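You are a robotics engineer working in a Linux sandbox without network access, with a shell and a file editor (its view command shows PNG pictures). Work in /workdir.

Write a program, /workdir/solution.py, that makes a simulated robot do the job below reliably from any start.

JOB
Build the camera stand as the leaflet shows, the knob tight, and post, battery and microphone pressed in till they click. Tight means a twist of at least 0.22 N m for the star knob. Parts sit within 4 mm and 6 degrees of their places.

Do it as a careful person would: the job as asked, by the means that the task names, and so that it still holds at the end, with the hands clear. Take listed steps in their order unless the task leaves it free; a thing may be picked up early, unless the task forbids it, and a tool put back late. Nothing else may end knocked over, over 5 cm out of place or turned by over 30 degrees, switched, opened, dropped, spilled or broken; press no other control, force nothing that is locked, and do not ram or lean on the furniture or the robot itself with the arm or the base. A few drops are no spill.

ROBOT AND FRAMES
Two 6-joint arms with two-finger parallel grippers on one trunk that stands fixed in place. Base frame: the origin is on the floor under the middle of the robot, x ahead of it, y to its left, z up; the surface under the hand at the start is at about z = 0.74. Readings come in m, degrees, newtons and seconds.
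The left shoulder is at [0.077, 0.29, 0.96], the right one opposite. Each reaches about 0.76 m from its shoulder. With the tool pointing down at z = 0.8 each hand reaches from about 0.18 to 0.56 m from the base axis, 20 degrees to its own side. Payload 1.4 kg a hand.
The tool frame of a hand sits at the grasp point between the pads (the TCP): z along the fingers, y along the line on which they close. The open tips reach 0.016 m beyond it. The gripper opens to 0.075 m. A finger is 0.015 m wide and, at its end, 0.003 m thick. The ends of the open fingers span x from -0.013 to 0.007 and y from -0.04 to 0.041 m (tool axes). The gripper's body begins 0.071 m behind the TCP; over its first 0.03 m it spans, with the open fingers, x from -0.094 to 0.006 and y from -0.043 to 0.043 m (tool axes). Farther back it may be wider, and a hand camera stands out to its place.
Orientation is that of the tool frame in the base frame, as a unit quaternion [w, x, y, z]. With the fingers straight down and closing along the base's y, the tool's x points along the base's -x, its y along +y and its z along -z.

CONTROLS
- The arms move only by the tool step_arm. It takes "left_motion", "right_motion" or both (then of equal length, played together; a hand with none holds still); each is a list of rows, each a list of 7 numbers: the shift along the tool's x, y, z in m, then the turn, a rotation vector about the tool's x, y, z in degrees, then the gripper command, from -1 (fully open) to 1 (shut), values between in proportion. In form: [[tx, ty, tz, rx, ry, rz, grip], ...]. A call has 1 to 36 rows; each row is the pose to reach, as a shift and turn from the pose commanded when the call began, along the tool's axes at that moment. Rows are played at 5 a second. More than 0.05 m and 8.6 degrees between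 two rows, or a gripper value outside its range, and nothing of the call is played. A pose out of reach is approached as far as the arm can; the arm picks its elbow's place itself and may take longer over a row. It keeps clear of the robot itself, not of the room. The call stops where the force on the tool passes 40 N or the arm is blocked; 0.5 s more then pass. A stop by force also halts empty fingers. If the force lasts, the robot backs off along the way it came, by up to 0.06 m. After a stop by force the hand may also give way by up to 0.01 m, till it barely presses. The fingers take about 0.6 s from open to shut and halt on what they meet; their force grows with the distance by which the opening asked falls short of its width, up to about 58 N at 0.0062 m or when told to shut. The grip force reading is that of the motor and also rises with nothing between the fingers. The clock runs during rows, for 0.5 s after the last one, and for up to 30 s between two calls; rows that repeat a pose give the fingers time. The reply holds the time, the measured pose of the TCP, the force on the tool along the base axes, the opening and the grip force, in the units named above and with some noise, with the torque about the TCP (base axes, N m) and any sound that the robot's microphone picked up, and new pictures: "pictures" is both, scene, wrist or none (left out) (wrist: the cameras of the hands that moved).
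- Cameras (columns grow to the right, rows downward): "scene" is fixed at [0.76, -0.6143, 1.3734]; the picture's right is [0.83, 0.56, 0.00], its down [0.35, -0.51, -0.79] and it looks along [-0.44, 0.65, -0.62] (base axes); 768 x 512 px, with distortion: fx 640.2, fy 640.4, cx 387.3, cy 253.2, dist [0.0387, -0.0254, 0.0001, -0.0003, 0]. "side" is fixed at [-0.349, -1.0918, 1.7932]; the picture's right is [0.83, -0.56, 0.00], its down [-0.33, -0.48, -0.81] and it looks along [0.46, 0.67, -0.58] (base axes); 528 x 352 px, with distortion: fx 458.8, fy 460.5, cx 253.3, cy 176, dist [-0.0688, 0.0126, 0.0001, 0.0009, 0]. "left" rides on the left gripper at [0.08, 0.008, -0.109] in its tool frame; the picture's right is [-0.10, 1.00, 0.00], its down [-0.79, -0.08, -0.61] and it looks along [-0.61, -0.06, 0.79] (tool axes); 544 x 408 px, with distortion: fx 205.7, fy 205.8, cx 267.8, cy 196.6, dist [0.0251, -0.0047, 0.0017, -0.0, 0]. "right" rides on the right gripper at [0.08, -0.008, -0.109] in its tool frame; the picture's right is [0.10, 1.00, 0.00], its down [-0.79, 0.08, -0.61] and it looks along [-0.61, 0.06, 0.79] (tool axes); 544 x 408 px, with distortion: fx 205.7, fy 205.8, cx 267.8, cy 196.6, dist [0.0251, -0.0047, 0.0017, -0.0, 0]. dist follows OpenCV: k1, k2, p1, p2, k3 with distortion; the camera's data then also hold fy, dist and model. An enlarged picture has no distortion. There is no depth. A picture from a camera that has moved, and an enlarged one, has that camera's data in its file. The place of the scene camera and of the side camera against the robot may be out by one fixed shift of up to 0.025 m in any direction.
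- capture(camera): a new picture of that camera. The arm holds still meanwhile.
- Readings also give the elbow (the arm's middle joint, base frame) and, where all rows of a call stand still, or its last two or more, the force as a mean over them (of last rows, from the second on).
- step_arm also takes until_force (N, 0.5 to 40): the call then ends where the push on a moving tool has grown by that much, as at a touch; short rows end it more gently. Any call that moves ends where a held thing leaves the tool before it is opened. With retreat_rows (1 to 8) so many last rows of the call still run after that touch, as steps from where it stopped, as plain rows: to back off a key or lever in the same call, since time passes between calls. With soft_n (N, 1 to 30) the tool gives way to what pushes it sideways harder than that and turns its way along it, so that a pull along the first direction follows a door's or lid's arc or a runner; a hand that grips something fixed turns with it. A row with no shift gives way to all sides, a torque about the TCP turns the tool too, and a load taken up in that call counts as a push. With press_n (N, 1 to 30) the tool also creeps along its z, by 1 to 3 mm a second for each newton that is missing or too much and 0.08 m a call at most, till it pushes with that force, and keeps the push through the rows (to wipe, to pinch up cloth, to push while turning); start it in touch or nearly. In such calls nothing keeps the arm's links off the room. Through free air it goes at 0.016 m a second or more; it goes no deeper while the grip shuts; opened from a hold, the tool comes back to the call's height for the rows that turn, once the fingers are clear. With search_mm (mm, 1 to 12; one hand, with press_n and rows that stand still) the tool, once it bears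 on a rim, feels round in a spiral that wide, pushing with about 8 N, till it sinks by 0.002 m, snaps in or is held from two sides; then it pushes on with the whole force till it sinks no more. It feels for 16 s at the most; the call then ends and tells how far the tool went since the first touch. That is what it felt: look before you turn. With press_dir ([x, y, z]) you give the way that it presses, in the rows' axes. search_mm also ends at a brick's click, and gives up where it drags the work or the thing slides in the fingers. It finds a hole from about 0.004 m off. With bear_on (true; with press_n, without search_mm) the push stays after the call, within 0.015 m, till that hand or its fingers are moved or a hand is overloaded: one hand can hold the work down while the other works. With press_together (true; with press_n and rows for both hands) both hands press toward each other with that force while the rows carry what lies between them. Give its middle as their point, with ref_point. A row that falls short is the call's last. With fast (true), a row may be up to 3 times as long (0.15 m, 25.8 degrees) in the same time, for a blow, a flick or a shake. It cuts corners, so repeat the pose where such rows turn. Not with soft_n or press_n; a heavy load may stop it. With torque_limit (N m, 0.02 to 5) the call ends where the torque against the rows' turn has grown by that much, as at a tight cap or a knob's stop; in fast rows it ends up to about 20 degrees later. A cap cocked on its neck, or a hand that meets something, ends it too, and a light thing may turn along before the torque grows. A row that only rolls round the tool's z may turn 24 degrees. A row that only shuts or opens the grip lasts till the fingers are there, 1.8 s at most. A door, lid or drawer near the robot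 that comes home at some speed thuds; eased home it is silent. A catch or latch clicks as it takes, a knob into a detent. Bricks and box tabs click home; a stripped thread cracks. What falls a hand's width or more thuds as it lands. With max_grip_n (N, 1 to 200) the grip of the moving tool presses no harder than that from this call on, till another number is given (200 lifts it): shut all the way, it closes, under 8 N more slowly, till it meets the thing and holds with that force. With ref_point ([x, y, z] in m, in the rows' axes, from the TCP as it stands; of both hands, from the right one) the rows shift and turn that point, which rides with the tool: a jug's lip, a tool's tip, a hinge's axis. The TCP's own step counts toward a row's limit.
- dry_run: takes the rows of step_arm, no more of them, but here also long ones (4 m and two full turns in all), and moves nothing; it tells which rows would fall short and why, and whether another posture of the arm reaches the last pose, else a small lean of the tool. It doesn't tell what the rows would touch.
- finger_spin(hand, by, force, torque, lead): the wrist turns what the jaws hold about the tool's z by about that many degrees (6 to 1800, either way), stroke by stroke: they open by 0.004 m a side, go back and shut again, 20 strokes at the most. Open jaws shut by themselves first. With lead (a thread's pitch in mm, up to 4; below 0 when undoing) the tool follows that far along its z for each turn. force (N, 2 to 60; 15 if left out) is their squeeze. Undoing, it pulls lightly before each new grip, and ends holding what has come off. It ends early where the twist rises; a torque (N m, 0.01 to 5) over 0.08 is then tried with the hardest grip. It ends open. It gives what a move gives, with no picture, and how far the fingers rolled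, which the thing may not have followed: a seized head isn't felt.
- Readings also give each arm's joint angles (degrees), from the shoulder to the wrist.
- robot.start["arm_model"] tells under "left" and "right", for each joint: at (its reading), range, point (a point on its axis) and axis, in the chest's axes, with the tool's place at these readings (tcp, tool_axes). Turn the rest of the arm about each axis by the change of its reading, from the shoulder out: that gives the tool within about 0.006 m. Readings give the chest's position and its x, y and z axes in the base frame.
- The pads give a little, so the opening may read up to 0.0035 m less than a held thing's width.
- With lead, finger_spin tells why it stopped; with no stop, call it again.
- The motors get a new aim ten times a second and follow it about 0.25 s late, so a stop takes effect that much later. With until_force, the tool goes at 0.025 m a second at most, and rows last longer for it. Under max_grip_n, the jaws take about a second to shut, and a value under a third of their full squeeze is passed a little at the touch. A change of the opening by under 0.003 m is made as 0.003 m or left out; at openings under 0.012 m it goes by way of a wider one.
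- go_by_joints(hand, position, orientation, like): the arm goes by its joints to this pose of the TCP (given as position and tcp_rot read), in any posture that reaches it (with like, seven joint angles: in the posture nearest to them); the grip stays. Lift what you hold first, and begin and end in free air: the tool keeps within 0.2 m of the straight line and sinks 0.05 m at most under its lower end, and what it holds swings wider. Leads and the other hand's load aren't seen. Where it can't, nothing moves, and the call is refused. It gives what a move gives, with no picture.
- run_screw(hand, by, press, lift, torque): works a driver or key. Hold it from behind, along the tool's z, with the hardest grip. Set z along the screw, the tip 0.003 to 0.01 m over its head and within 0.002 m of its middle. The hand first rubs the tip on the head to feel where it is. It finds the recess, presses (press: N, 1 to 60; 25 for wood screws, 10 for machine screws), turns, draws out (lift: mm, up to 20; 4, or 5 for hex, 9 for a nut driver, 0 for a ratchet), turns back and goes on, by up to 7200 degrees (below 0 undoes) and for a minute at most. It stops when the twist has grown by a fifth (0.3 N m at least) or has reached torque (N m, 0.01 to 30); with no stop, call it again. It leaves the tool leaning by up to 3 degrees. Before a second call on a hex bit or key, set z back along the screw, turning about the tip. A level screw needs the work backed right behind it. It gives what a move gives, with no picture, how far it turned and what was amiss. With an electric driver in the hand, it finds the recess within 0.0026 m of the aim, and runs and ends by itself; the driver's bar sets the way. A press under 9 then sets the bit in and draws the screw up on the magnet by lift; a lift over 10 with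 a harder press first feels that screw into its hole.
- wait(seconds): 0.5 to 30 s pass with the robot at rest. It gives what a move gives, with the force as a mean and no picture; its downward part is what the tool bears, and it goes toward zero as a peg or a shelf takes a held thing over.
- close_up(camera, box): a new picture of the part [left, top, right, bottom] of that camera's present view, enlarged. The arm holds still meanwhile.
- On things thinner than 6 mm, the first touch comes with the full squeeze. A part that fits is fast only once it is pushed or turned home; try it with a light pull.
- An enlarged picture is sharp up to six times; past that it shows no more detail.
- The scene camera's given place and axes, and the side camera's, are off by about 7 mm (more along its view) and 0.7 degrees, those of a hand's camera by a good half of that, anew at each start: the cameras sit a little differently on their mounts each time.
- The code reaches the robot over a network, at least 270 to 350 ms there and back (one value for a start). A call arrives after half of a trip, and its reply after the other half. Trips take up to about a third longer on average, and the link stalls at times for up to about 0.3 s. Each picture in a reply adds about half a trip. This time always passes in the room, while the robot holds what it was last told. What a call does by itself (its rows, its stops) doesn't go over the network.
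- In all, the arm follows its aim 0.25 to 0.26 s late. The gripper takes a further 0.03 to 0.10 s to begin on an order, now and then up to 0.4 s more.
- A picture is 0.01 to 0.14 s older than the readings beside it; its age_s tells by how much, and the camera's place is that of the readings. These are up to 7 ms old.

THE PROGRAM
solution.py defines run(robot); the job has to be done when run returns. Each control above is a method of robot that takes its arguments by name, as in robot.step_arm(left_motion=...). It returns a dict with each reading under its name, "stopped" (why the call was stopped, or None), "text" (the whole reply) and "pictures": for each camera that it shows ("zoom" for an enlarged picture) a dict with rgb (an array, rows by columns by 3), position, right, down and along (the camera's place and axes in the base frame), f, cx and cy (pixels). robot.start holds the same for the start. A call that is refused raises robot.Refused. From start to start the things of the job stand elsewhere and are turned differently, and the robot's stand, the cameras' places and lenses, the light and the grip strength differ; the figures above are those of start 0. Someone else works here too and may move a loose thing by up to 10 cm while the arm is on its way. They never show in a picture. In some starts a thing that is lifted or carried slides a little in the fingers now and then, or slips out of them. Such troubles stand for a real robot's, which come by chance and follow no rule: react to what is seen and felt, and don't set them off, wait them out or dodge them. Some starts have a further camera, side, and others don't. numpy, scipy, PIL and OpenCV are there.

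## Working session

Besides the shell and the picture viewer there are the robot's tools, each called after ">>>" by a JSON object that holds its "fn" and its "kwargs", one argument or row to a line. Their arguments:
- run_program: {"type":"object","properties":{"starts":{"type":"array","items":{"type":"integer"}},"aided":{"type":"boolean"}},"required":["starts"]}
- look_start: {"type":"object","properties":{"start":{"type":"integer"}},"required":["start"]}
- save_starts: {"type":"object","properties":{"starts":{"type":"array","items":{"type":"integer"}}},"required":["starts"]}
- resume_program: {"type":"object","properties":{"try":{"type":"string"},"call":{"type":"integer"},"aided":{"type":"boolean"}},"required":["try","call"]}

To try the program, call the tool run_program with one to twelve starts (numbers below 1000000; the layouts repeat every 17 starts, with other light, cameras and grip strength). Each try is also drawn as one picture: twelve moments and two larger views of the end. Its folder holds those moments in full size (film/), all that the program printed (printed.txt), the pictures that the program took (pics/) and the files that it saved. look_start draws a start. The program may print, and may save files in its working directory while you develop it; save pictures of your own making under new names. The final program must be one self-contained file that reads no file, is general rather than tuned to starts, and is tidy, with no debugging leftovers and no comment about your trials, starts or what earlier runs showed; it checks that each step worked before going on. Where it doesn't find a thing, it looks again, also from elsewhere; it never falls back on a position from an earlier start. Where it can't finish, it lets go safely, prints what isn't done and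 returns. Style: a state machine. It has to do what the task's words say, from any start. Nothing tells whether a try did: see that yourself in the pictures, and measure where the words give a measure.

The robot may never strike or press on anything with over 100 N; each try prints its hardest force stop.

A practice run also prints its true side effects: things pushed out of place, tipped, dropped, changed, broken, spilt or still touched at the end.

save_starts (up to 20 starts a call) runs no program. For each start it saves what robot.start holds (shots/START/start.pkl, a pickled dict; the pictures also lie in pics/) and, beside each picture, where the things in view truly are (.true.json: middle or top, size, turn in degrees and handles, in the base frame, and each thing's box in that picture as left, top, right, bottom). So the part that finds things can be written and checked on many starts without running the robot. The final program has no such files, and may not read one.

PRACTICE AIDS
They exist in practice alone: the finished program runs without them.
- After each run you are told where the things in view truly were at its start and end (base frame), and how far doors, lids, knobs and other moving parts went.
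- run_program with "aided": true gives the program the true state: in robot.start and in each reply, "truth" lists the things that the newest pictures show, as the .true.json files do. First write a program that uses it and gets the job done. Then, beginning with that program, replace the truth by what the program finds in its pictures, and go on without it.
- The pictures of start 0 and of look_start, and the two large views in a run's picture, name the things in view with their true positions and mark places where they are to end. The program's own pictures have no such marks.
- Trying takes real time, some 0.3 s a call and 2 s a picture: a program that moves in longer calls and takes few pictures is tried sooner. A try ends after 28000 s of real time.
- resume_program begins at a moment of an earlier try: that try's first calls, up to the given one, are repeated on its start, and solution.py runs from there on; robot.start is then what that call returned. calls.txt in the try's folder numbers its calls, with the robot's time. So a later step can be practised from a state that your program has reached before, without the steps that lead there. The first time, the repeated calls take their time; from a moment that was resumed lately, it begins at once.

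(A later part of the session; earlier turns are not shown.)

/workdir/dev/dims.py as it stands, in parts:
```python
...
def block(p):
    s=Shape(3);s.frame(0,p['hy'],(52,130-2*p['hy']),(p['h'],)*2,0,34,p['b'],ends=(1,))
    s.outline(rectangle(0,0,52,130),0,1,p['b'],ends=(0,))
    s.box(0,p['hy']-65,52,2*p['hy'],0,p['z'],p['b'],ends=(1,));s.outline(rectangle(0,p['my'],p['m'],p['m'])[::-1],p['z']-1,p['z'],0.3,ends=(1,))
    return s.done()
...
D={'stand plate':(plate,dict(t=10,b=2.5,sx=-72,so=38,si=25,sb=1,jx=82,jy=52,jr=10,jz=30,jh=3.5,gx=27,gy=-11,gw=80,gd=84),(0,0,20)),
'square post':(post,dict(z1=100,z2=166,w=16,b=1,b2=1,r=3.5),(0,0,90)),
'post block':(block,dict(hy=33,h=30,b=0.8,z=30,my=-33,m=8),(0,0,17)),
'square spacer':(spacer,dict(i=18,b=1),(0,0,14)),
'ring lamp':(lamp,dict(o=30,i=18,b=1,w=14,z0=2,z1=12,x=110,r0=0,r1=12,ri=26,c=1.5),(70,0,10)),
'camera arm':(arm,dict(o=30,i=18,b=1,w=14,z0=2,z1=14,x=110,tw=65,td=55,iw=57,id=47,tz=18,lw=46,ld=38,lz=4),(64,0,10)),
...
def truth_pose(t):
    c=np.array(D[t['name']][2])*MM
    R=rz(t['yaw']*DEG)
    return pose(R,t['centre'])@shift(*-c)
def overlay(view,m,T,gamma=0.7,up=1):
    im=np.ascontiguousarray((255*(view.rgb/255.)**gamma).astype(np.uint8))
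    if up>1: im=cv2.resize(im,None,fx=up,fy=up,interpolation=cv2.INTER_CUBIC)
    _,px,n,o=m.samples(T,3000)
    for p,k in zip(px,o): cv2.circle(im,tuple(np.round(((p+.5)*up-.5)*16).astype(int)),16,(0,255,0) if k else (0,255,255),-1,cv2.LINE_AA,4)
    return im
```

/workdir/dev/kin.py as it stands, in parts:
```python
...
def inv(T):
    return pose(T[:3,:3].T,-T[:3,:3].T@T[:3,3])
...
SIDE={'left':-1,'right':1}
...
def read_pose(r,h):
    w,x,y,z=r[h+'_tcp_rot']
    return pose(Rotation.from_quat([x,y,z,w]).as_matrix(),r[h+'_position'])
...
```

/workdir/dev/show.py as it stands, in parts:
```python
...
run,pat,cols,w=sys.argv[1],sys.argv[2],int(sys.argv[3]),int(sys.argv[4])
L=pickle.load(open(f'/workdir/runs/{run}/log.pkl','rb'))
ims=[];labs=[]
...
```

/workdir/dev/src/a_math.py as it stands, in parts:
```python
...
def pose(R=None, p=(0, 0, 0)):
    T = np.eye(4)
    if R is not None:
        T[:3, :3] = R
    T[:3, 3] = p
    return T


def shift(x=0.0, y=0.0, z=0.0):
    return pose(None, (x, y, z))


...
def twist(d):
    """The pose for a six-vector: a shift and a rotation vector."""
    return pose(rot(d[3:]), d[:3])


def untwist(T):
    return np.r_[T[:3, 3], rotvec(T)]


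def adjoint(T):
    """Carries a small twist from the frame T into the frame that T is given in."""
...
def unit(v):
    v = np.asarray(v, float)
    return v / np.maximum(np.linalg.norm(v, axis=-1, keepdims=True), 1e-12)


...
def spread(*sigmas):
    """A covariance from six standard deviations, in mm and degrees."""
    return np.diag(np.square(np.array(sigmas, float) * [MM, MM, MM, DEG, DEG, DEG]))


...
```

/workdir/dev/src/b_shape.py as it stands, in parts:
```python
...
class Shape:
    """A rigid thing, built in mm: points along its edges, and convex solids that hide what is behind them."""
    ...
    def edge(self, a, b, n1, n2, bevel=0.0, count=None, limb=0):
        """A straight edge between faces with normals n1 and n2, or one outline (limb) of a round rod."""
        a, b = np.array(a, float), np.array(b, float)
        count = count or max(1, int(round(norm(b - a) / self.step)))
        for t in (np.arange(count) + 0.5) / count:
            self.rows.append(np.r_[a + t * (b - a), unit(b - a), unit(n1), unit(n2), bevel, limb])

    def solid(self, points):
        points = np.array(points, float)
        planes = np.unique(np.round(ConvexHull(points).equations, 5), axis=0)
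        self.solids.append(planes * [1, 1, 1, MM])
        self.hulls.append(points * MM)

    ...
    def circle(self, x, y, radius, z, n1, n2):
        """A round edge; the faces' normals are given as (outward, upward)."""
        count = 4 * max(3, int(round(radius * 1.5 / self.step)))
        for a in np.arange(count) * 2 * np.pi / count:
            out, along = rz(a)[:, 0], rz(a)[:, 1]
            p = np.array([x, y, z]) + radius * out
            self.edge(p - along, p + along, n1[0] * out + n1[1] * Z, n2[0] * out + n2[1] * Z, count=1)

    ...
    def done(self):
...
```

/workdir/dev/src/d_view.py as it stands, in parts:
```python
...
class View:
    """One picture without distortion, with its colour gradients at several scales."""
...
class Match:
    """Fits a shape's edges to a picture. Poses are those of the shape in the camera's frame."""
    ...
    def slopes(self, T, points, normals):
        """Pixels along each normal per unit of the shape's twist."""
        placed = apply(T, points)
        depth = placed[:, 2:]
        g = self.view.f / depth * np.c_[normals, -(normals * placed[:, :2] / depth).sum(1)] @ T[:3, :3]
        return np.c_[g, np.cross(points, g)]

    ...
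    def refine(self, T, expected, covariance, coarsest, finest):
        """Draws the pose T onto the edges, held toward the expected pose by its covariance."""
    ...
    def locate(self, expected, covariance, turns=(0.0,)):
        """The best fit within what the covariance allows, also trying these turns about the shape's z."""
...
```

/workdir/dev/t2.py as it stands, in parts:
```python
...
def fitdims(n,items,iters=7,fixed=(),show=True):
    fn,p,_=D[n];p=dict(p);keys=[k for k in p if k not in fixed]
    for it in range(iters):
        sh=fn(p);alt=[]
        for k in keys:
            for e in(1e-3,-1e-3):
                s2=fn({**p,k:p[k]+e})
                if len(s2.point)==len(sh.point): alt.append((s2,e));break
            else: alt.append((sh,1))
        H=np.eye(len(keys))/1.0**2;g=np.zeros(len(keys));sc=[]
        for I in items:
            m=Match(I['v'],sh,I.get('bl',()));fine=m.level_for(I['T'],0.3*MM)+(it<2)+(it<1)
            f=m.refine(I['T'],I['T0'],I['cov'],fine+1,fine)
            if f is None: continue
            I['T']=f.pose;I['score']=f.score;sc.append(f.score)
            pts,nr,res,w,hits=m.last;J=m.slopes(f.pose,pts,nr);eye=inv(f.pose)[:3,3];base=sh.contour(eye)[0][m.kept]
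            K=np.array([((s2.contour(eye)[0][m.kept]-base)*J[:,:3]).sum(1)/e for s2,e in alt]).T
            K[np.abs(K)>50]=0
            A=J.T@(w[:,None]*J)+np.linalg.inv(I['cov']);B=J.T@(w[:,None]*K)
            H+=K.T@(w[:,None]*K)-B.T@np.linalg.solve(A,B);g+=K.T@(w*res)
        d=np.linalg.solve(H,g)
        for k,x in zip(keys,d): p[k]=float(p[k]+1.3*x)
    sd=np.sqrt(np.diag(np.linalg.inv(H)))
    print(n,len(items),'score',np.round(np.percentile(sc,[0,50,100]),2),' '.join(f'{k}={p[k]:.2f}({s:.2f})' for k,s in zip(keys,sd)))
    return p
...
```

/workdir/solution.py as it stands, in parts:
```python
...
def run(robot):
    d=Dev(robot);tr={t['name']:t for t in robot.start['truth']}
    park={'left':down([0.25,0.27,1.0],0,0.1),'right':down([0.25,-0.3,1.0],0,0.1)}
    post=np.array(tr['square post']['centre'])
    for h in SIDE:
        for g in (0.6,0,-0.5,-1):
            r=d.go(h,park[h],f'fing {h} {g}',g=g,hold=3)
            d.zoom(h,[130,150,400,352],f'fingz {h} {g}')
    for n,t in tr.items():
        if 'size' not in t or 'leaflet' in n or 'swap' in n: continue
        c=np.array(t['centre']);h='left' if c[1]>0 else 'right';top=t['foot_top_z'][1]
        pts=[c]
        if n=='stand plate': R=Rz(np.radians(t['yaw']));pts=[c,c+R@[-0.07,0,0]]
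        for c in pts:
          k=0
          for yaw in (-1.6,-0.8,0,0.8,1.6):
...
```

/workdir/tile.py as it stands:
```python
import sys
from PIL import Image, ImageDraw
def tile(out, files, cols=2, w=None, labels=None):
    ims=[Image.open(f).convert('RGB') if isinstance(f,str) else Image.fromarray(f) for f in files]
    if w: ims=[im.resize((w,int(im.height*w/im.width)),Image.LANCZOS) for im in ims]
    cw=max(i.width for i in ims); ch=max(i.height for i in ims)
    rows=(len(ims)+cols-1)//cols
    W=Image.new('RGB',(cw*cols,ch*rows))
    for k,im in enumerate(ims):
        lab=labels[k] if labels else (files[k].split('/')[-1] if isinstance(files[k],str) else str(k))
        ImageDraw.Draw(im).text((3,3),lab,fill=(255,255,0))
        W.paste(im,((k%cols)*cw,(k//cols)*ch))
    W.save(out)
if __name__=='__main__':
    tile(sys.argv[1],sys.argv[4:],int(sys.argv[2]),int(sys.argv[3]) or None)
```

>>> {"fn": "run_program", "kwargs": {
  "starts": [16,6,0],
  "aided": true
}}

```text
start 16: the program ran to its end; ended at 193 s after 132 calls; force stops 0; side effects: none; picture: runs/005_start16/film.png
truly, at the start (base frame, m): stand plate middle [0.388, 0.005, 0.76], turned -87.0 degrees; ring lamp middle [0.527, -0.067, 0.75], turned -90.0 degrees; square spacer middle [0.56, 0.07, 0.754], turned -52.0 degrees; camera arm middle [0.248, 0.016, 0.75], turned -79.0 degrees; video camera middle [0.356, -0.225, 0.78], turned 79.0 degrees; square post middle [0.485, 0.18, 0.838], turned -80.0 degrees; star knob middle [0.322, 0.287, 0.753], turned 174.0 degrees; camera battery middle [0.281, -0.142, 0.75], turned 124.0 degrees; microphone middle [0.468, 0.288, 0.75], turned 94.0 degrees; post block middle [0.453, 0.175, 0.757], turned -80.0 degrees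; swap box lid flap middle [0.39, -0.348, 0.741], turned to 0.0 degrees (shut 90.0, open 0.0); swap box left lid wing middle [0.274, -0.451, 0.741], turned to 0.0 degrees (shut 90.0, open 0.0); swap box lid middle [0.39, -0.454, 0.741], turned to 0.0 degrees (shut 90.0, open 0.0); swap box right lid wing middle [0.506, -0.451, 0.741], turned to 0.0 degrees (shut 90.0, open 0.0)
truly, at the end (base frame, m): stand plate middle [0.388, 0.005, 0.76], turned -87.0 degrees; ring lamp middle [0.527, -0.067, 0.75], turned -90.0 degrees; square spacer middle [0.56, 0.07, 0.754], turned -52.0 degrees; camera arm middle [0.248, 0.016, 0.75], turned -79.0 degrees; video camera middle [0.356, -0.225, 0.78], turned 79.0 degrees; square post middle [0.485, 0.18, 0.838], turned -80.0 degrees; star knob middle [0.322, 0.287, 0.753], turned 174.0 degrees; camera battery middle [0.281, -0.142, 0.75], turned 124.0 degrees; microphone middle [0.468, 0.288, 0.75], turned 94.0 degrees; swap box left lid wing middle [0.274, -0.451, 0.741], turned to 0.0 degrees (shut 90.0, open 0.0); swap box lid flap middle [0.39, -0.348, 0.741], turned to 0.0 degrees (shut 90.0, open 0.0); swap box lid middle [0.39, -0.454, 0.741], turned to 0.0 degrees (shut 90.0, open 0.0); swap box left back ear middle [0.264, -0.566, 0.741], turned to 0.0 degrees (shut 90.0, open 0.0); swap box back wall middle [0.39, -0.565, 0.741], turned to -0.0 degrees (shut 90.0, open 0.0); swap box right lid wing middle [0.506, -0.451, 0.741], turned to 0.0 degrees (shut 90.0, open 0.0); post block middle [0.453, 0.175, 0.757], turned -80.0 degrees
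truly, parts that move: swap box lid flap turns from 90 (shut) to 0 (open) degrees: 0 at the start, 0 to 0 on the way, 0 at the end; swap box left lid wing turns from 90 (shut) to 0 (open) degrees: 0 at the start, 0 to 0 on the way, 0 at the end; swap box lid turns from 90 (shut) to 0 (open) degrees: 0 at the start, 0 to 0 on the way, 0 at the end; swap box right lid wing turns from 90 (shut) to 0 (open) degrees: 0 at the start, 0 to 0 on the way, 0 at the end; swap box back wall turns from 90 (shut) to 0 (open) degrees: -0 at the start, -0 to -0 on the way, -0 at the end; swap box right back ear turns from 90 (shut) to 0 (open) degrees: 0 at the start, 0 to 0 on the way, 0 at the end; swap box left back ear turns from 90 (shut) to 0 (open) degrees: 0 at the start, 0 to 0 on the way, 0 at the end

start 6: the program ran to its end; ended at 151 s after 130 calls; force stops 0; side effects: none; picture: runs/005_start6/film.png
truly, at the start (base frame, m): stand plate middle [0.386, 0.012, 0.76], turned -85.0 degrees; ring lamp middle [0.548, 0.002, 0.75], turned -83.0 degrees; square spacer middle [0.249, 0.205, 0.754], turned -58.0 degrees; camera arm middle [0.247, -0.092, 0.75], turned -80.0 degrees; video camera middle [0.408, -0.192, 0.78], turned -119.0 degrees; square post middle [0.53, 0.218, 0.838], turned -91.0 degrees; star knob middle [0.58, 0.32, 0.753], turned 129.0 degrees; camera battery middle [0.515, -0.151, 0.75], turned -57.0 degrees; microphone middle [0.501, 0.161, 0.75], turned 50.0 degrees; post block middle [0.497, 0.218, 0.757], turned -91.0 degrees; swap box lid flap middle [0.39, -0.348, 0.741], turned to 0.0 degrees (shut 90.0, open 0.0); swap box left lid wing middle [0.274, -0.451, 0.741], turned to 0.0 degrees (shut 90.0, open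 0.0)
truly, at the end (base frame, m): stand plate middle [0.386, 0.012, 0.76], turned -85.0 degrees; ring lamp middle [0.548, 0.002, 0.75], turned -83.0 degrees; square spacer middle [0.249, 0.205, 0.754], turned -58.0 degrees; camera arm middle [0.247, -0.092, 0.75], turned -80.0 degrees; video camera middle [0.408, -0.192, 0.78], turned -119.0 degrees; square post middle [0.53, 0.218, 0.838], turned -91.0 degrees; star knob middle [0.58, 0.32, 0.753], turned 129.0 degrees; camera battery middle [0.515, -0.151, 0.75], turned -57.0 degrees; microphone middle [0.501, 0.161, 0.75], turned 50.0 degrees; swap box lid flap middle [0.39, -0.348, 0.741], turned to 0.0 degrees (shut 90.0, open 0.0); post block middle [0.497, 0.218, 0.757], turned -91.0 degrees; swap box left lid wing middle [0.274, -0.451, 0.741], turned to 0.0 degrees (shut 90.0, open 0.0); swap box lid middle [0.39, -0.454, 0.741], turned to 0.0 degrees (shut 90.0, open 0.0)
truly, parts that move: swap box lid flap turns from 90 (shut) to 0 (open) degrees: 0 at the start, 0 to 0 on the way, 0 at the end; swap box left lid wing turns from 90 (shut) to 0 (open) degrees: 0 at the start, 0 to 0 on the way, 0 at the end; swap box lid turns from 90 (shut) to 0 (open) degrees: 0 at the start, 0 to 0 on the way, 0 at the end; swap box left back ear turns from 90 (shut) to 0 (open) degrees: 0 at the start, 0 to 0 on the way, 0 at the end; swap box right lid wing turns from 90 (shut) to 0 (open) degrees: 0 at the start, 0 to 0 on the way, 0 at the end; swap box back wall turns from 90 (shut) to 0 (open) degrees: -0 at the start, -0 to -0 on the way, -0 at the end

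start 0: the program ran to its end; ended at 180 s after 136 calls; force stops 0; side effects: none; picture: runs/005_start0/film.png
truly, at the start (base frame, m): stand plate middle [0.41, -0.084, 0.76], turned -85.0 degrees; ring lamp middle [0.597, -0.044, 0.75], turned -113.0 degrees; square spacer middle [0.385, 0.208, 0.754], turned 133.0 degrees; camera arm middle [0.279, 0.049, 0.75], turned 87.0 degrees; video camera middle [0.366, -0.29, 0.78], turned 11.0 degrees; square post middle [0.539, 0.217, 0.838], turned -59.0 degrees; star knob middle [0.438, 0.076, 0.753], turned -103.0 degrees; camera battery middle [0.591, -0.193, 0.75], turned 155.0 degrees; microphone middle [0.255, 0.173, 0.75], turned -16.0 degrees; post block middle [0.511, 0.2, 0.757], turned -59.0 degrees; swap box lid flap middle [0.44, -0.398, 0.741], turned to 0.0 degrees (shut 90.0, open 0.0); swap box left lid wing middle [0.324, -0.501, 0.741], turned to 0.0 degrees (shut 90.0, open 0.0)
truly, at the end (base frame, m): stand plate middle [0.41, -0.084, 0.76], turned -85.0 degrees; ring lamp middle [0.597, -0.044, 0.75], turned -113.0 degrees; square spacer middle [0.385, 0.208, 0.754], turned 133.0 degrees; camera arm middle [0.279, 0.049, 0.75], turned 87.0 degrees; video camera middle [0.366, -0.29, 0.78], turned 11.0 degrees; square post middle [0.539, 0.217, 0.838], turned -59.0 degrees; star knob middle [0.438, 0.076, 0.753], turned -103.0 degrees; camera battery middle [0.591, -0.193, 0.75], turned 155.0 degrees; microphone middle [0.255, 0.173, 0.75], turned -16.0 degrees; swap box left lid wing middle [0.324, -0.501, 0.741], turned to 0.0 degrees (shut 90.0, open 0.0); swap box lid flap middle [0.44, -0.398, 0.741], turned to 0.0 degrees (shut 90.0, open 0.0); post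 block middle [0.511, 0.2, 0.757], turned -59.0 degrees; swap box lid middle [0.44, -0.504, 0.741], turned to 0.0 degrees (shut 90.0, open 0.0); swap box left back ear middle [0.314, -0.616, 0.741], turned to 0.0 degrees (shut 90.0, open 0.0); swap box back wall middle [0.44, -0.615, 0.741], turned to -0.0 degrees (shut 90.0, open 0.0); swap box right lid wing middle [0.556, -0.501, 0.741], turned to 0.0 degrees (shut 90.0, open 0.0)
truly, parts that move: swap box lid flap turns from 90 (shut) to 0 (open) degrees: 0 at the start, 0 to 0 on the way, 0 at the end; swap box left lid wing turns from 90 (shut) to 0 (open) degrees: 0 at the start, 0 to 0 on the way, 0 at the end; swap box lid turns from 90 (shut) to 0 (open) degrees: 0 at the start, 0 to 0 on the way, 0 at the end; swap box left back ear turns from 90 (shut) to 0 (open) degrees: 0 at the start, 0 to 0 on the way, 0 at the end; swap box right lid wing turns from 90 (shut) to 0 (open) degrees: 0 at the start, 0 to 0 on the way, 0 at the end; swap box back wall turns from 90 (shut) to 0 (open) degrees: -0 at the start, -0 to -0 on the way, -0 at the end; swap box right back ear turns from 90 (shut) to 0 (open) degrees: 0 at the start, 0 to 0 on the way, 0 at the end
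```

```bash
cd /workdir
python3 - <<'EOF'
import pickle,sys,numpy as np,cv2
from tile import tile
L=pickle.load(open(f'runs/005_start16/log.pkl','rb'))
ims=[];labs=[];seen={}
for tag,C,r in L:
    if tag.startswith('nz'):
        n=tag.split(' ',2)[2];seen[n]=seen.get(n,0)+1
        if (n,seen[n]) in (('stand plate',3),('stand plate',7),('ring lamp',2),('camera arm',2),('video camera',2),('camera battery',2),('microphone',2),('square post',2),('square spacer',2)):
            ims.append((255*(r['pictures']['zoom']['rgb']/255.)**0.7).astype(np.uint8));labs.append(tag)
print(seen)
tile('view/v.png',ims,3,None,labs)
ims=[]
for tag,C,r in L:
    if tag in('fingz right -1','fingz right 0'):
        z=r['pictures']['zoom'];print({k:v for k,v in z.items() if k!='rgb'})
        im=cv2.resize((255*(z['rgb']/255.)**0.55).astype(np.uint8),None,fx=1.7,fy=1.7,interpolation=cv2.INTER_CUBIC)
        for u in range(0,544,50):
            for v in range(0,408,50): cv2.circle(im,(int((u+.5)*1.7),int((v+.5)*1.7)),1,(255,0,0),-1)
            cv2.putText(im,str(u),(int(u*1.7),24),0,0.4,(255,0,0))
        for v in range(50,408,50): cv2.putText(im,str(v),(0,int(v*1.7)),0,0.4,(255,0,0))
        ims.append(im)
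tile('view/w.png',ims,2)
EOF
```

```text
{'stand plate': 7, 'ring lamp': 5, 'square spacer': 1, 'camera arm': 4, 'video camera': 5, 'square post': 5, 'star knob': 5, 'camera battery': 5, 'microphone': 1}
{'position': array([ 0.1612, -0.3069,  1.1009]), 'right': array([-0.0951,  0.9953, -0.0178]), 'down': array([0.7181, 0.0809, 0.6912]), 'along': array([ 0.6894,  0.0529, -0.7224]), 'f': 418.7, 'cx': 277.4, 'cy': 96.5, 'age_s': 0.028}
{'position': array([ 0.1611, -0.307 ,  1.1014]), 'right': array([-0.095 ,  0.9953, -0.0174]), 'down': array([0.7208, 0.0809, 0.6885]), 'along': array([ 0.6866,  0.0529, -0.7251]), 'f': 418.7, 'cx': 277.4, 'cy': 96.5, 'age_s': 0.032}
```

View /workdir/view/v.png

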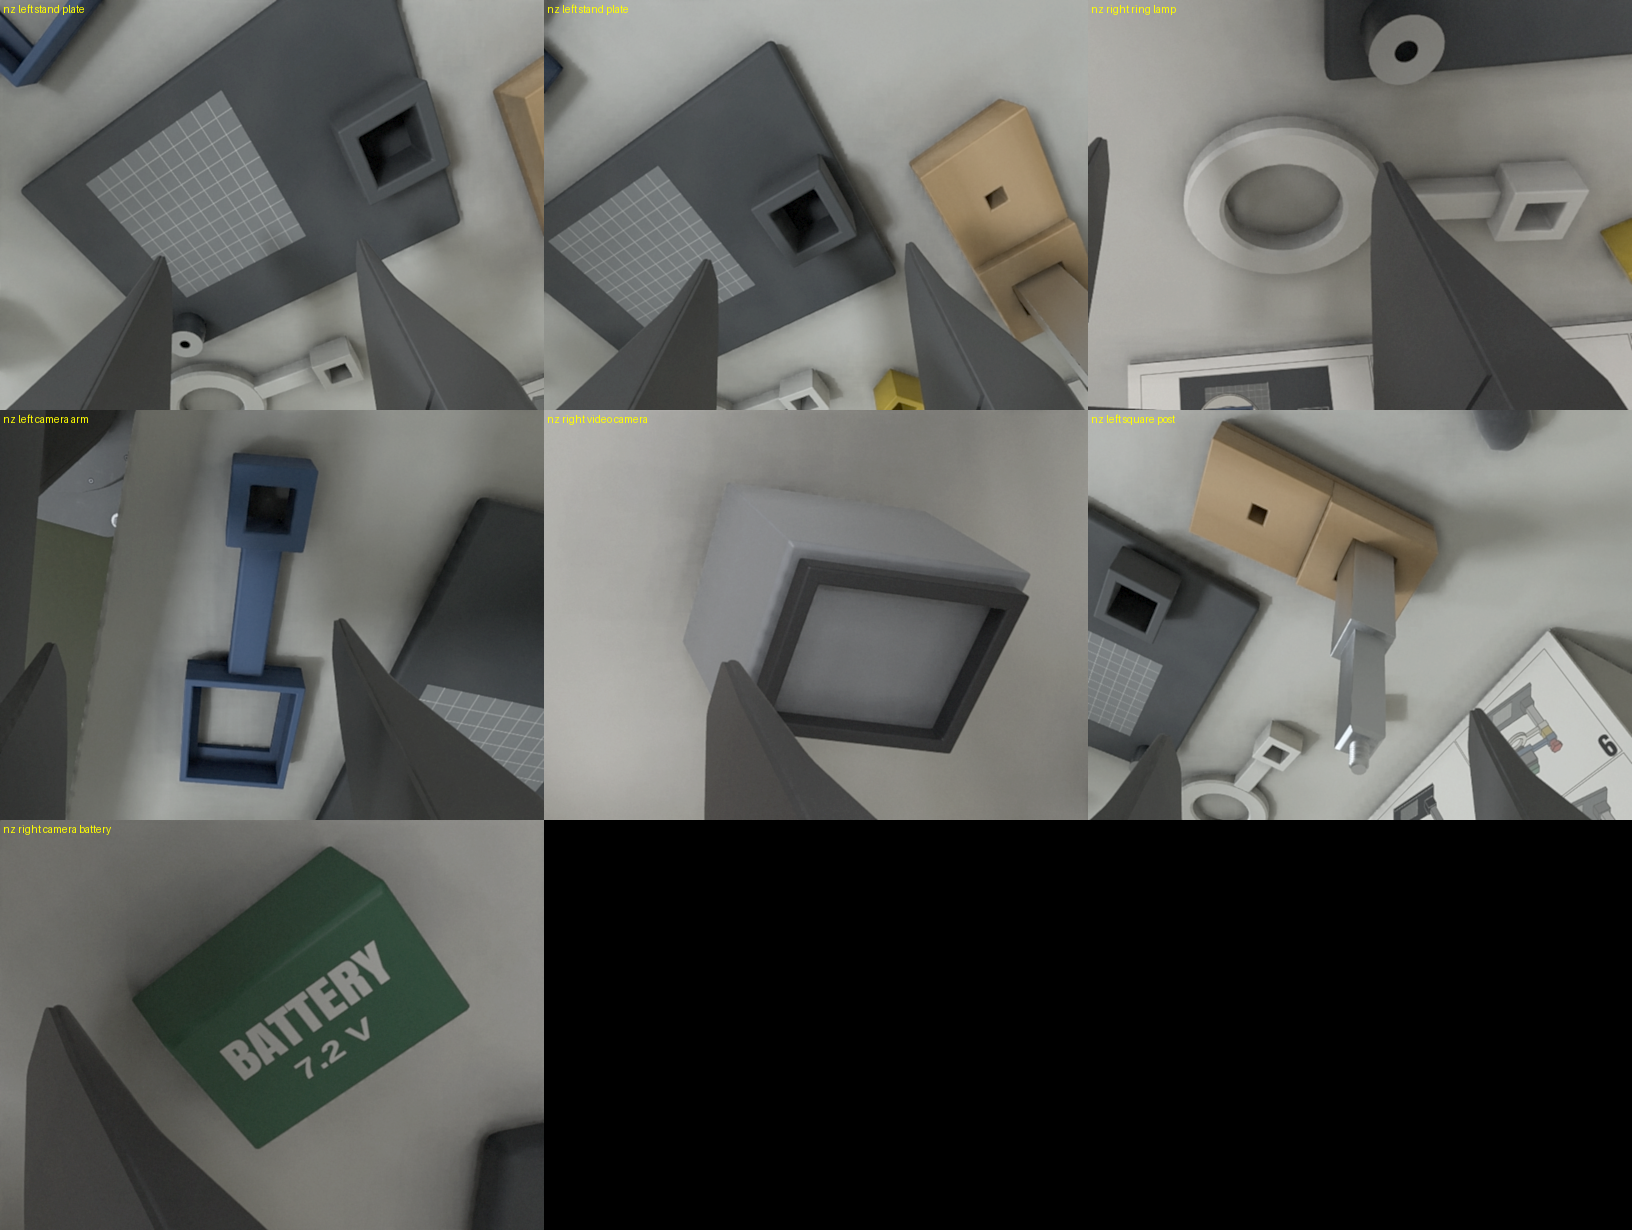

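View /workdir/view/w.png

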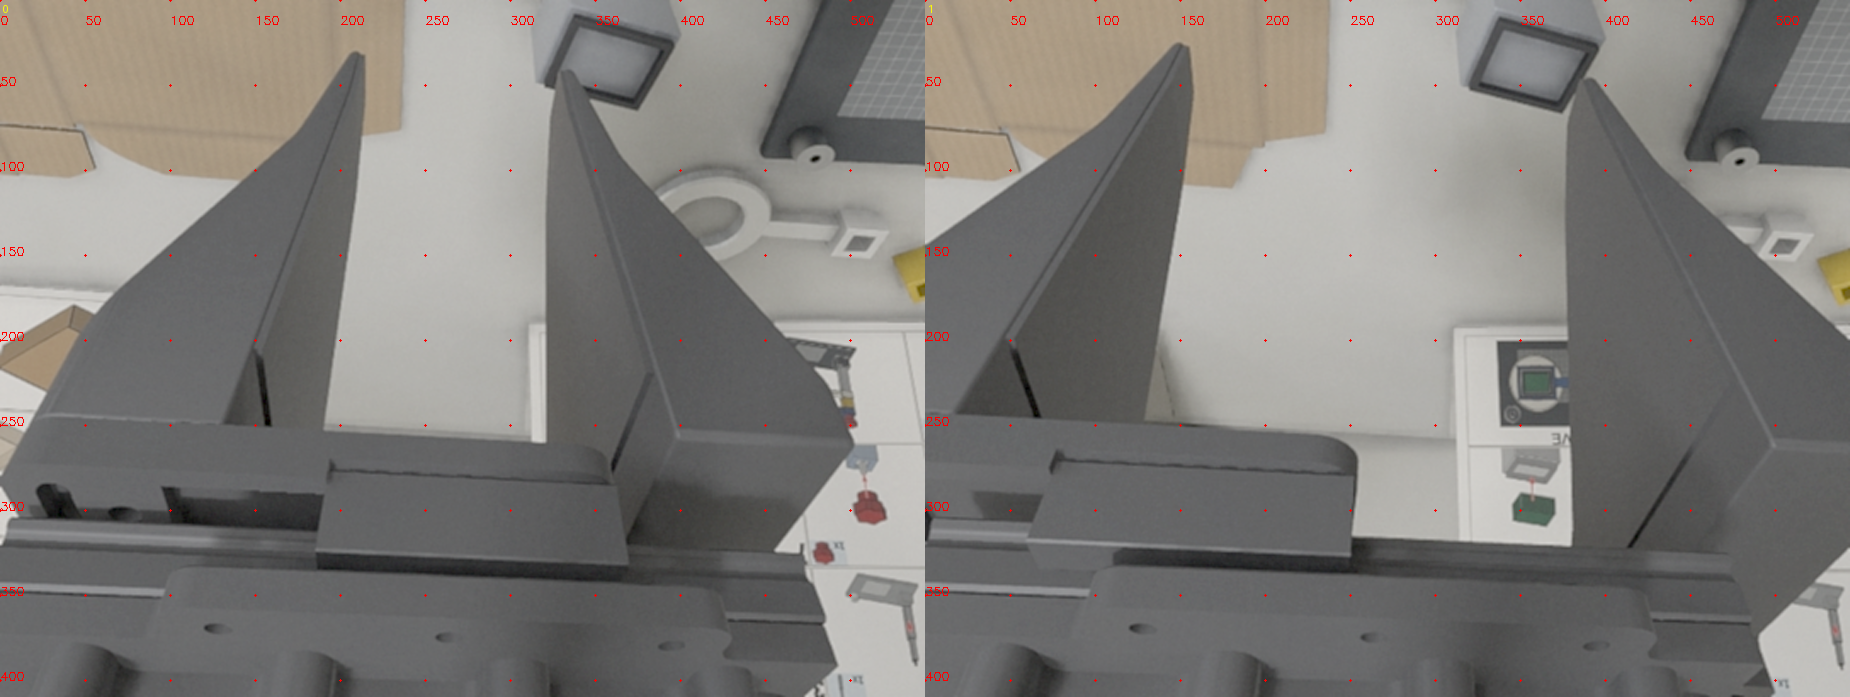

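```bash
cd /workdir/dev; cat > t5.py <<'EOF'
from dims import *
import pickle,kin
np.set_printoptions(precision=1,suppress=True,linewidth=200)
L=pickle.load(open('/workdir/runs/005_start16/log.pkl','rb'))
V={}
for i,(tag,C,r) in enumerate(L):
    if tag in('fingz right -1','fingz right 0'):
        v=View(r['pictures']['zoom']);V[tag[-1]]=(v,inv(kin.read_pose(L[i-1][2],'right'))@v.stated_pose,L[i-1][2]['right_grip_width'])
print(V['0'][1]*1000,V['0'][2],V['1'][2])
for s in (0,5,9):
  d=pickle.load(open(f'/workdir/shots/{s}/start.pkl','rb'))
  for h in SIDE: print(h,((inv(kin.read_pose(d,h))@View(d['pictures'][h]).stated_pose)[:3]*1000).ravel())
def tri(obs):
    A=[];b=[]
    for k,s,px in obs:
        v,M,w=V[k];d=unit(M[:3,:3]@v.ray(px));o=M[:3,3]-[0,s*w/2,0];F=np.diag([1,s,1]);d=F@d;o=F@o
        P=np.eye(3)-np.outer(d,d);A.append(P);b.append(P@o)
    return np.linalg.lstsq(np.vstack(A),np.hstack(b),rcond=None)[0]*1000
print('tip in',tri([('0',-1,(214,31)),('1',-1,(154.7,26.5))]),tri([('0',1,(330,41)),('1',1,(387.6,47))]))
print('tip out',tri([('0',-1,(207.6,30.6)),('1',-1,(147.6,25))]),tri([('0',1,(337.6,41)),('1',1,(395,46.5))]))
print('kink',tri([('0',-1,(174.7,78.2)),('1',-1,(104,73.5))]),tri([('0',1,(364.7,91)),('1',1,(429,97))]))
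print('front base',tri([('0',-1,(130.6,249)),('1',-1,(17.6,243.5))]),tri([('0',1,(399.4,255)),('1',1,(499.4,262))]))
print('outer corner',tri([('0',-1,(66.5,173.5)),('0',1,(487,228))]),'outer front',tri([('0',-1,(23.5,245)),('0',1,(503,261))]))
print('bar end',tri([('0',-1,(357,270)),('1',-1,(254,264))]),'rack',tri([('0',-1,(369,333)),('1',-1,(250,327))]),tri([('0',-1,(186,323)),('1',-1,(61,317))]))
for k,s,pts in(('1',-1,[(157.6,52),(149,126),(129,248)]),('1',1,[(379,69),(377,126),(381,322)]),('0',-1,[(214.7,53),(207.6,126),(190.6,252)]),('0',1,[(325,62),(321,126),(321,260)])):
    v,M,w=V[k];o=M[:3,3]
    print(k,s,[ (o+(s*w/2-o[1])/d[1]*d)*1000 for d in [M[:3,:3]@v.ray(p) for p in pts]])
EOF
python3 t5.py
```

```text
[[  98.  -785.9 -610.6   79.4]
 [ 995.2   77.2   60.3   -8.8]
 [  -0.2 -613.6  789.6 -108.8]
 [   0.     0.     0.  1000. ]] 0.037 0.075
left [ -97.8 -787.9 -608.    80.4  995.2  -77.3  -59.9    7.4    0.2 -610.9  791.7 -108.2]
right [  96.9 -788.2 -607.7   80.7  995.3   76.6   59.2   -7.3   -0.1 -610.6  791.9 -109. ]
left [ -98.  -786.2 -610.1   79.7  995.2  -78.   -59.4    7.7   -0.9 -613.   790.1 -108.5]
right [  96.2 -785.9 -610.8   79.8  995.4   75.4   59.7   -8.6   -0.8 -613.7  789.5 -109. ]
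left [ -96.7 -787.  -609.3   80.8  995.3  -74.7  -61.6    7.7    3.  -612.4  790.6 -108.6]
right [  97.1 -787.8 -608.2   80.4  995.3   78.9   56.8   -7.     3.3 -610.9  791.7 -109.2]
tip in [10.8  4.3 11.8] [13.1 -3.9  7.6]
tip out [11.7  6.2 10.6] [13.2 -1.4  8.1]
kink [ 10.2  11.8 -14.9] [ 10.1   4.5 -13.8]
front base [ 11.2   9.4 -67.5] [ 12.1   1.7 -66.5]
outer corner [ 11.3  24.3 -55. ] outer front [-20.6  44.8 -47. ]
bar end [  8.3 -31.5 -67.4] rack [ 10.1 -31.3 -79.1] [ 10.   -2.1 -78.8]
1 -1 [array([ 10.7, -37.5,  -3.3]), array([ -4.3, -37.5, -19.3]), array([-21.9, -37.5, -47.2])]
1 1 [array([-4. , 37.5, 20.3]), array([-18.8,  37.5,   5.1]), array([-54.8,  37.5, -48. ])]
0 -1 [array([ 25. , -18.5, -23.3]), array([ 13.4, -18.5, -36.5]), array([  3.2, -18.5, -62.4])]
0 1 [array([-8. , 18.5, 28.6]), array([-26.3,  18.5,  11.6]), array([-48.2,  18.5, -31.4])]
```

```bash
cd /workdir/dev; cat > t6.py <<'EOF'
from dims import *
import pickle,kin
sys.path.insert(0,'/workdir');from tile import tile
np.set_printoptions(precision=2,suppress=True,linewidth=200)
def mount(h):
    s=SIDE[h];R=np.array([[0.097*s,0.9953,0],[-0.7871,0.0767*s,-0.612],[-0.6091,0.0594*s,0.7909]]).T;u,_,v=np.linalg.svd(R);return pose(u@v,[0.08,-0.008*s,-0.109])
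def grip(p,w):
    s=Shape()
    for g in(-1,1):
        P=lambda x,y,z:(x,g*(y+w/2),z)
        s.edge(P(p['xt'],0.3,p['zt']),P(p['xt'],1.9,p['zt']),X,Z-X*.9,count=8)
        a,k,c=P(p['xa'],p['ya'],p['za']),P(p['xk'],p['yk'],p['zk']),P(p['xc'],p['yc'],p['zc'])
        s.edge(a,k,X,g*Y-X,count=25);s.edge(k,c,X,g*Y-X,count=30)
        I=[P(p['i0'],0,12),P(p['i1'],0,0),P(p['i2'],0,-20),P(p['i3'],0,-40)]
        if w>60:
            for u,v in zip(I,I[1:]): s.edge(u,v,-g*Y,-X,count=12)
    s.block((-90,-89),(0,1),(-200,-199));s.done();s.middle=np.array([0,0,-.01]);s.radius=.05
    return s
p=dict(xt=5,zt=16,xa=5,ya=2.8,za=14,xk=4,yk=8.1,zk=-9,xc=5,yc=27,zc=-48,i0=-8,i1=-16,i2=-32,i3=-52)
items=[]
for run in('005_start16','005_start6','005_start0','004_start8','004_start1','004_start5','004_start10'):
    L=pickle.load(open(f'/workdir/runs/{run}/log.pkl','rb'))
    for h in SIDE:
        vs=[(View(r['pictures']['zoom']),{'-1':75,'0':37.5,'-0.5':56.25}[tag.split()[-1]]) for tag,C,r in L if tag in[f'fingz {h} {g}' for g in(-1,-0.5,0)]]
        items.append(dict(vs=sorted(vs,key=lambda a:-a[1]),h=h,run=run))
for s in(2,3,4,7,9,11,12,13,14,15):
    d=pickle.load(open(f'/workdir/shots/{s}/start.pkl','rb'))
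    for h in SIDE: items.append(dict(vs=[(View(d['pictures'][h]),75)],h=h,run=s))
keys=list(p);p0=dict(p)
for I in items:
    I['T0']=inv(mount(I['h']));A=adjoint(mount(I['h']));I['cov']=A@spread(4,4,4,.4,.4,.4)@A.T
for it in range(14):
    H=np.eye(len(keys))/4;g=np.zeros(len(keys));sh={w:(grip(p,w),[grip({**p,k:p[k]+1e-3},w) for k in keys]) for w in(75,37.5,56.25)}
    for I in items:
        if it in(0,4,8): I['T']=Match(I['vs'][0][0],sh[75][0]).locate(I['T0'],I['cov']).pose
        S=np.linalg.inv(I['cov']);A=S.copy();B=0;b=-S@untwist(inv(I['T0'])@I['T']);KK=0;kg=0;sc=[]
        for v,w in I['vs']:
            m=Match(v,sh[w][0]);lv=1*(it<3 and v.f>300);f=m.refine(I['T'],I['T'],np.eye(6)*1e-14,lv,lv);pts,nr,res,wt,hits=m.last;sc.append(f.score)
            J=m.slopes(I['T'],pts,nr);K=np.array([((s2.point-sh[w][0].point)[m.kept]*J[:,:3]).sum(1)/1e-3 for s2 in sh[w][1]]).T
            A+=J.T@(wt[:,None]*J);B=B+J.T@(wt[:,None]*K);b+=J.T@(wt*res);KK=KK+K.T@(wt[:,None]*K);kg=kg+K.T@(wt*res)
        H+=KK-B.T@np.linalg.solve(A,B);g+=kg-B.T@np.linalg.solve(A,b);I.update(A=A,B=B,b=b,sc=sc)
    d=np.linalg.solve(H,g)
    for k,x in zip(keys,d): p[k]+=x
    for I in items: I['T']=I['T']@twist(np.linalg.solve(I['A'],I['b']-I['B']@d))
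print(' '.join(f'{k}={p[k]:.2f}({s:.2f})' for k,s in zip(keys,np.sqrt(np.diag(np.linalg.inv(H))))))
E=np.array([(inv(I['T'])[:3,3]-mount(I['h'])[:3,3])*1000 for I in items]);print(E.mean(0),E.std(0))
for I,e in list(zip(items,E))[:18]: print(I['run'],I['h'],e,np.round(I['sc'],2))
ims=[overlay(v,Match(v,grip(p,w)),I['T']) for I in items[:2] for v,w in I['vs'][:1]]
tile('/workdir/view/v.png',ims,2)
EOF
time python3 t6.py
```

```text
xt=8.70(0.71) zt=11.55(0.95) xa=6.69(0.52) ya=3.01(0.36) za=14.01(1.97) xk=6.78(0.51) yk=7.60(0.05) zk=-12.06(0.45) xc=7.20(0.52) yc=23.31(0.78) zc=-50.53(1.85) i0=-6.74(0.61) i1=-17.26(0.56) i2=-30.02(0.54) i3=-44.00(0.58)
[ 0.01  0.38 -0.64] [3.46 2.53 4.29]
005_start16 left [-0.63  2.94  3.53] [0.82 0.93 0.84]
005_start16 right [-5.78  2.81  4.2 ] [0.85 0.91 0.81]
005_start6 left [-2.64 -1.07  1.48] [0.82 0.93 0.91]
005_start6 right [ 6.57 -0.32 -8.27] [0.72 0.81 0.87]
005_start0 left [-3.78  1.85  2.59] [0.86 0.81 0.77]
005_start0 right [-1.16 -1.43 -0.67] [0.78 0.9  0.89]
004_start8 left [-1.3  -0.7   3.62] [0.81 0.89]
004_start8 right [  4.39  -2.05 -10.08] [0.77 0.76]
004_start1 left [ 5.15 -2.37  0.98] [0.86 0.81]
004_start1 right [ 2.62  1.3  -3.  ] [0.68 0.69]
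004_start5 left [ 0.3   2.51 -8.23] [0.77 0.74]
004_start5 right [ 2.06 -1.03  0.83] [0.76 0.75]
004_start10 left [ 5.77  1.4  -2.36] [0.71 0.79]
004_start10 right [-5.07  3.4   5.76] [0.87 0.84]
2 left [0.17 0.62 1.07] [0.81]
2 right [-4.57  3.64 -0.79] [0.77]
3 left [ 0.03  2.64 -1.94] [0.77]
3 right [ 0.82  1.3  -0.09] [0.9]
real	0m16.058s
user	0m15.382s
sys	0m0.876s
```

```bash
cd /workdir/dev; cat >> dims.py <<'EOF'
def mount(h):
    s=SIDE[h];R=np.array([[0.097*s,0.9953,0],[-0.7871,0.0767*s,-0.612],[-0.6091,0.0594*s,0.7909]]).T;u,_,v=np.linalg.svd(R);return pose(u@v,[0.08,-0.008*s,-0.109])
def gripper(w):
    s=Shape()
    for g in(-1,1):
        P=lambda x,y,z:(x,g*(y+w/2),z)
        s.edge(P(7,0.3,13.6),P(7,1.9,13.6),X,Z-X*.9,count=8)
        s.edge(P(6.7,3,14),P(6.8,7.6,-12.1),X,g*Y-X,count=25);s.edge(P(6.8,7.6,-12.1),P(7.2,23.3,-50.5),X,g*Y-X,count=30)
        I=[P(-6.7,0,12),P(-17.3,0,0),P(-30,0,-20),P(-44,0,-40)]
        for u,v in zip(I,I[1:]): s.edge(u,v,-g*Y,-X,count=12)
        lv=[(15,7,-5,2.7,2.5),(0,7,-17.3,5.5,3),(-12,7,-25,7.6,3),(-48,7.2,-51,22.5,4),(-69,7.2,-94,27,6)]
        for a,b in zip(lv,lv[1:]): s.solid([P(x,y,z) for z,x1,x0,y1,y0 in(a,b) for x,y in((x1,0),(x1,y1),(x0,0),(x0,y0))])
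    s.block((-94,10),(-48,48),(-101,-66))
    return s.done()
EOF
cat > t7.py <<'EOF'
from t2 import *
import kin
D['stand plate'][1].update(t=11.5,b=2,sx=-74.4,so=37.6,si=25,sb=0.8,jx=79.6,jy=50.6,jr=11.1,jz=30.3,jh=3.2,gx=25.9,gy=-11.8,gw=85,gd=85.8)
D['square spacer'][1].update(i=16.6);D['ring lamp'][1].update(i=16.6,w=16,z0=0,ri=27,r1=12);D['camera arm'][1].update(i=16.6,w=16,z0=0,z1=12,tw=66,td=56,iw=58,id=48,lw=46,ld=39,lz=3)
D['video camera'][1].update(z1=73);D['camera battery'][1].update(h=20);D['star knob'][1].update(r=11.5,r1=17.7,r2=16);D['post block'][1].update(hy=32.5,h=29,z=28,my=-32.5,m=8.8)
names=sys.argv[1].split(',');G=gripper(75);items={n:[] for n in D};shp={n:D[n][0](D[n][1]) for n in D}
for run in('005_start16','005_start6','005_start0','004_start8','004_start1','004_start5','004_start10'):
    L=pickle.load(open(f'/workdir/runs/{run}/log.pkl','rb'));tr={t['name']:t for t in L[0][2]['truth']};eye={}
    for i,(tag,C,r) in enumerate(L):
        if tag.startswith('fingz') and tag.endswith('-1'):
            h=tag.split()[1];A=adjoint(mount(h));eye[h]=Match(View(r['pictures']['zoom']),G).locate(inv(mount(h)),A@spread(4,4,4,.4,.4,.4)@A.T).pose
        if tag[:2] in('nz','sz'):
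            n=tag.split(' ',2)[2] if tag[0]=='n' else tag[3:]
            if n not in D or n.split()[-1] not in names: continue
            v=View(r['pictures']['zoom']);bl=[];Ws=[truth_pose(tr[n])];cov=spread(12,12,12,1,1,2);cam=v.stated_pose
            if tag[0]=='n': h=tag.split()[1];bl=[(G,eye[h],0.002)];cov=spread(10,10,10,3,3,3)
            if n=='microphone': Ws=[pose(rz((tr[n]['yaw']+a)*DEG)@ry(86*DEG),tr[n]['centre'])@shift(z=-.049) for a in(90,270)];cov[5,5]=1e-8
            fs=[(Match(v,shp[n],bl).locate(inv(cam)@W,cov),W) for W in Ws];fs=[a for a in fs if a[0]]
            if not fs: continue
            f,W=max(fs,key=lambda a:a[0].score)
            if n=='square post': bl.append((shp['post block'],f.pose@inv(W)@truth_pose(tr['post block']),0.002))
            if n=='post block': bl.append((shp['square post'],f.pose@inv(W)@truth_pose(tr['square post']),0.002))
            if f.score>0.4 and f.share_seen>0.4: items[n].append(dict(v=v,T=f.pose,T0=inv(cam)@W,cov=cov,bl=bl))
            elif n=='microphone': print(run,tag,f.score)
ims=[]
for n in D:
    if not items[n]: continue
    p=fitdims(n,items[n],iters=6,fixed=sys.argv[2].split(',') if len(sys.argv)>2 else ())
    I=items[n][1];ims.append(overlay(I['v'],Match(I['v'],D[n][0](p),I['bl']),I['T']))
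tile(f'/workdir/view/{names[0]}.png',ims,3)
EOF
export OMP_NUM_THREADS=1 OPENBLAS_NUM_THREADS=1; (python3 t7.py plate,post,block,spacer,microphone > o1.txt 2>&1 &  python3 t7.py lamp,arm,camera,battery,knob > o2.txt 2>&1; wait); tail -n 12 o1.txt o2.txt
```

```text
==> o1.txt <==
005_start0 nz left microphone 0.11374447342244139
005_start0 nz left microphone 0.12714763911131627
005_start0 nz left microphone 0.12422631782768975
005_start0 nz left microphone 0.15449218869709466
004_start8 sz microphone 0.21363557385529985
004_start1 sz microphone 0.17495767201889265
004_start5 sz microphone 0.17709222971638106
004_start10 sz microphone 0.2138145632574711
stand plate 26 score [0.53 0.78 0.87] t=12.83(0.09) b=3.48(0.15) sx=-75.08(0.06) so=37.88(0.06) si=24.80(0.05) sb=0.40(0.13) jx=78.03(0.07) jy=50.12(0.06) jr=11.10(0.03) jz=31.52(0.12) jh=3.02(0.08) gx=23.02(0.05) gy=-12.01(0.04) gw=85.27(0.09) gd=85.25(0.08)
square post 13 score [0.49 0.63 0.81] z1=99.62(0.29) z2=165.52(0.19) w=15.86(0.07) b=-0.10(0.17) b2=-0.18(0.17) r=3.74(0.05)
post block 4 score [0.61 0.68 0.8 ] hy=32.64(0.03) h=27.40(0.24) b=0.25(0.10) z=27.88(0.09) my=-32.47(0.12) m=8.77(0.19)
square spacer 10 score [0.73 0.85 0.94] i=16.70(0.07) b=0.61(0.11)

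==> o2.txt <==
ring lamp 11 score [0.69 0.75 0.81] o=29.62(0.11) i=16.65(0.11) b=-0.65(0.19) w=15.68(0.13) z0=-0.75(0.23) z1=11.64(0.12) x=110.00(0.12) r0=0.63(0.16) r1=10.69(0.15) ri=26.89(0.04) c=-0.01(0.03)
camera arm 18 score [0.41 0.74 0.83] o=30.21(0.11) i=16.80(0.09) b=0.70(0.11) w=16.03(0.10) z0=0.51(0.18) z1=11.60(0.12) x=111.53(0.38) tw=65.92(0.22) td=55.68(0.18) iw=58.47(0.21) id=48.12(0.18) tz=17.96(0.09) lw=48.76(0.26) ld=39.67(0.17) lz=0.01(0.15)
video camera 19 score [0.63 0.73 0.86] z0=22.00(1.00) z1=73.00(1.00) b=0.48(0.11) ow=50.11(0.07) od=40.27(0.06) iw=43.03(0.07) id=33.08(0.06) b2=1.43(0.07) r=17.74(0.07)
camera battery 11 score [0.64 0.9  0.97] h=18.89(0.08) b=0.47(0.10)
star knob 13 score [0.66 0.78 0.84] r=11.50(0.04) z=14.68(0.06) r1=17.91(0.03) r2=15.96(0.03)
```

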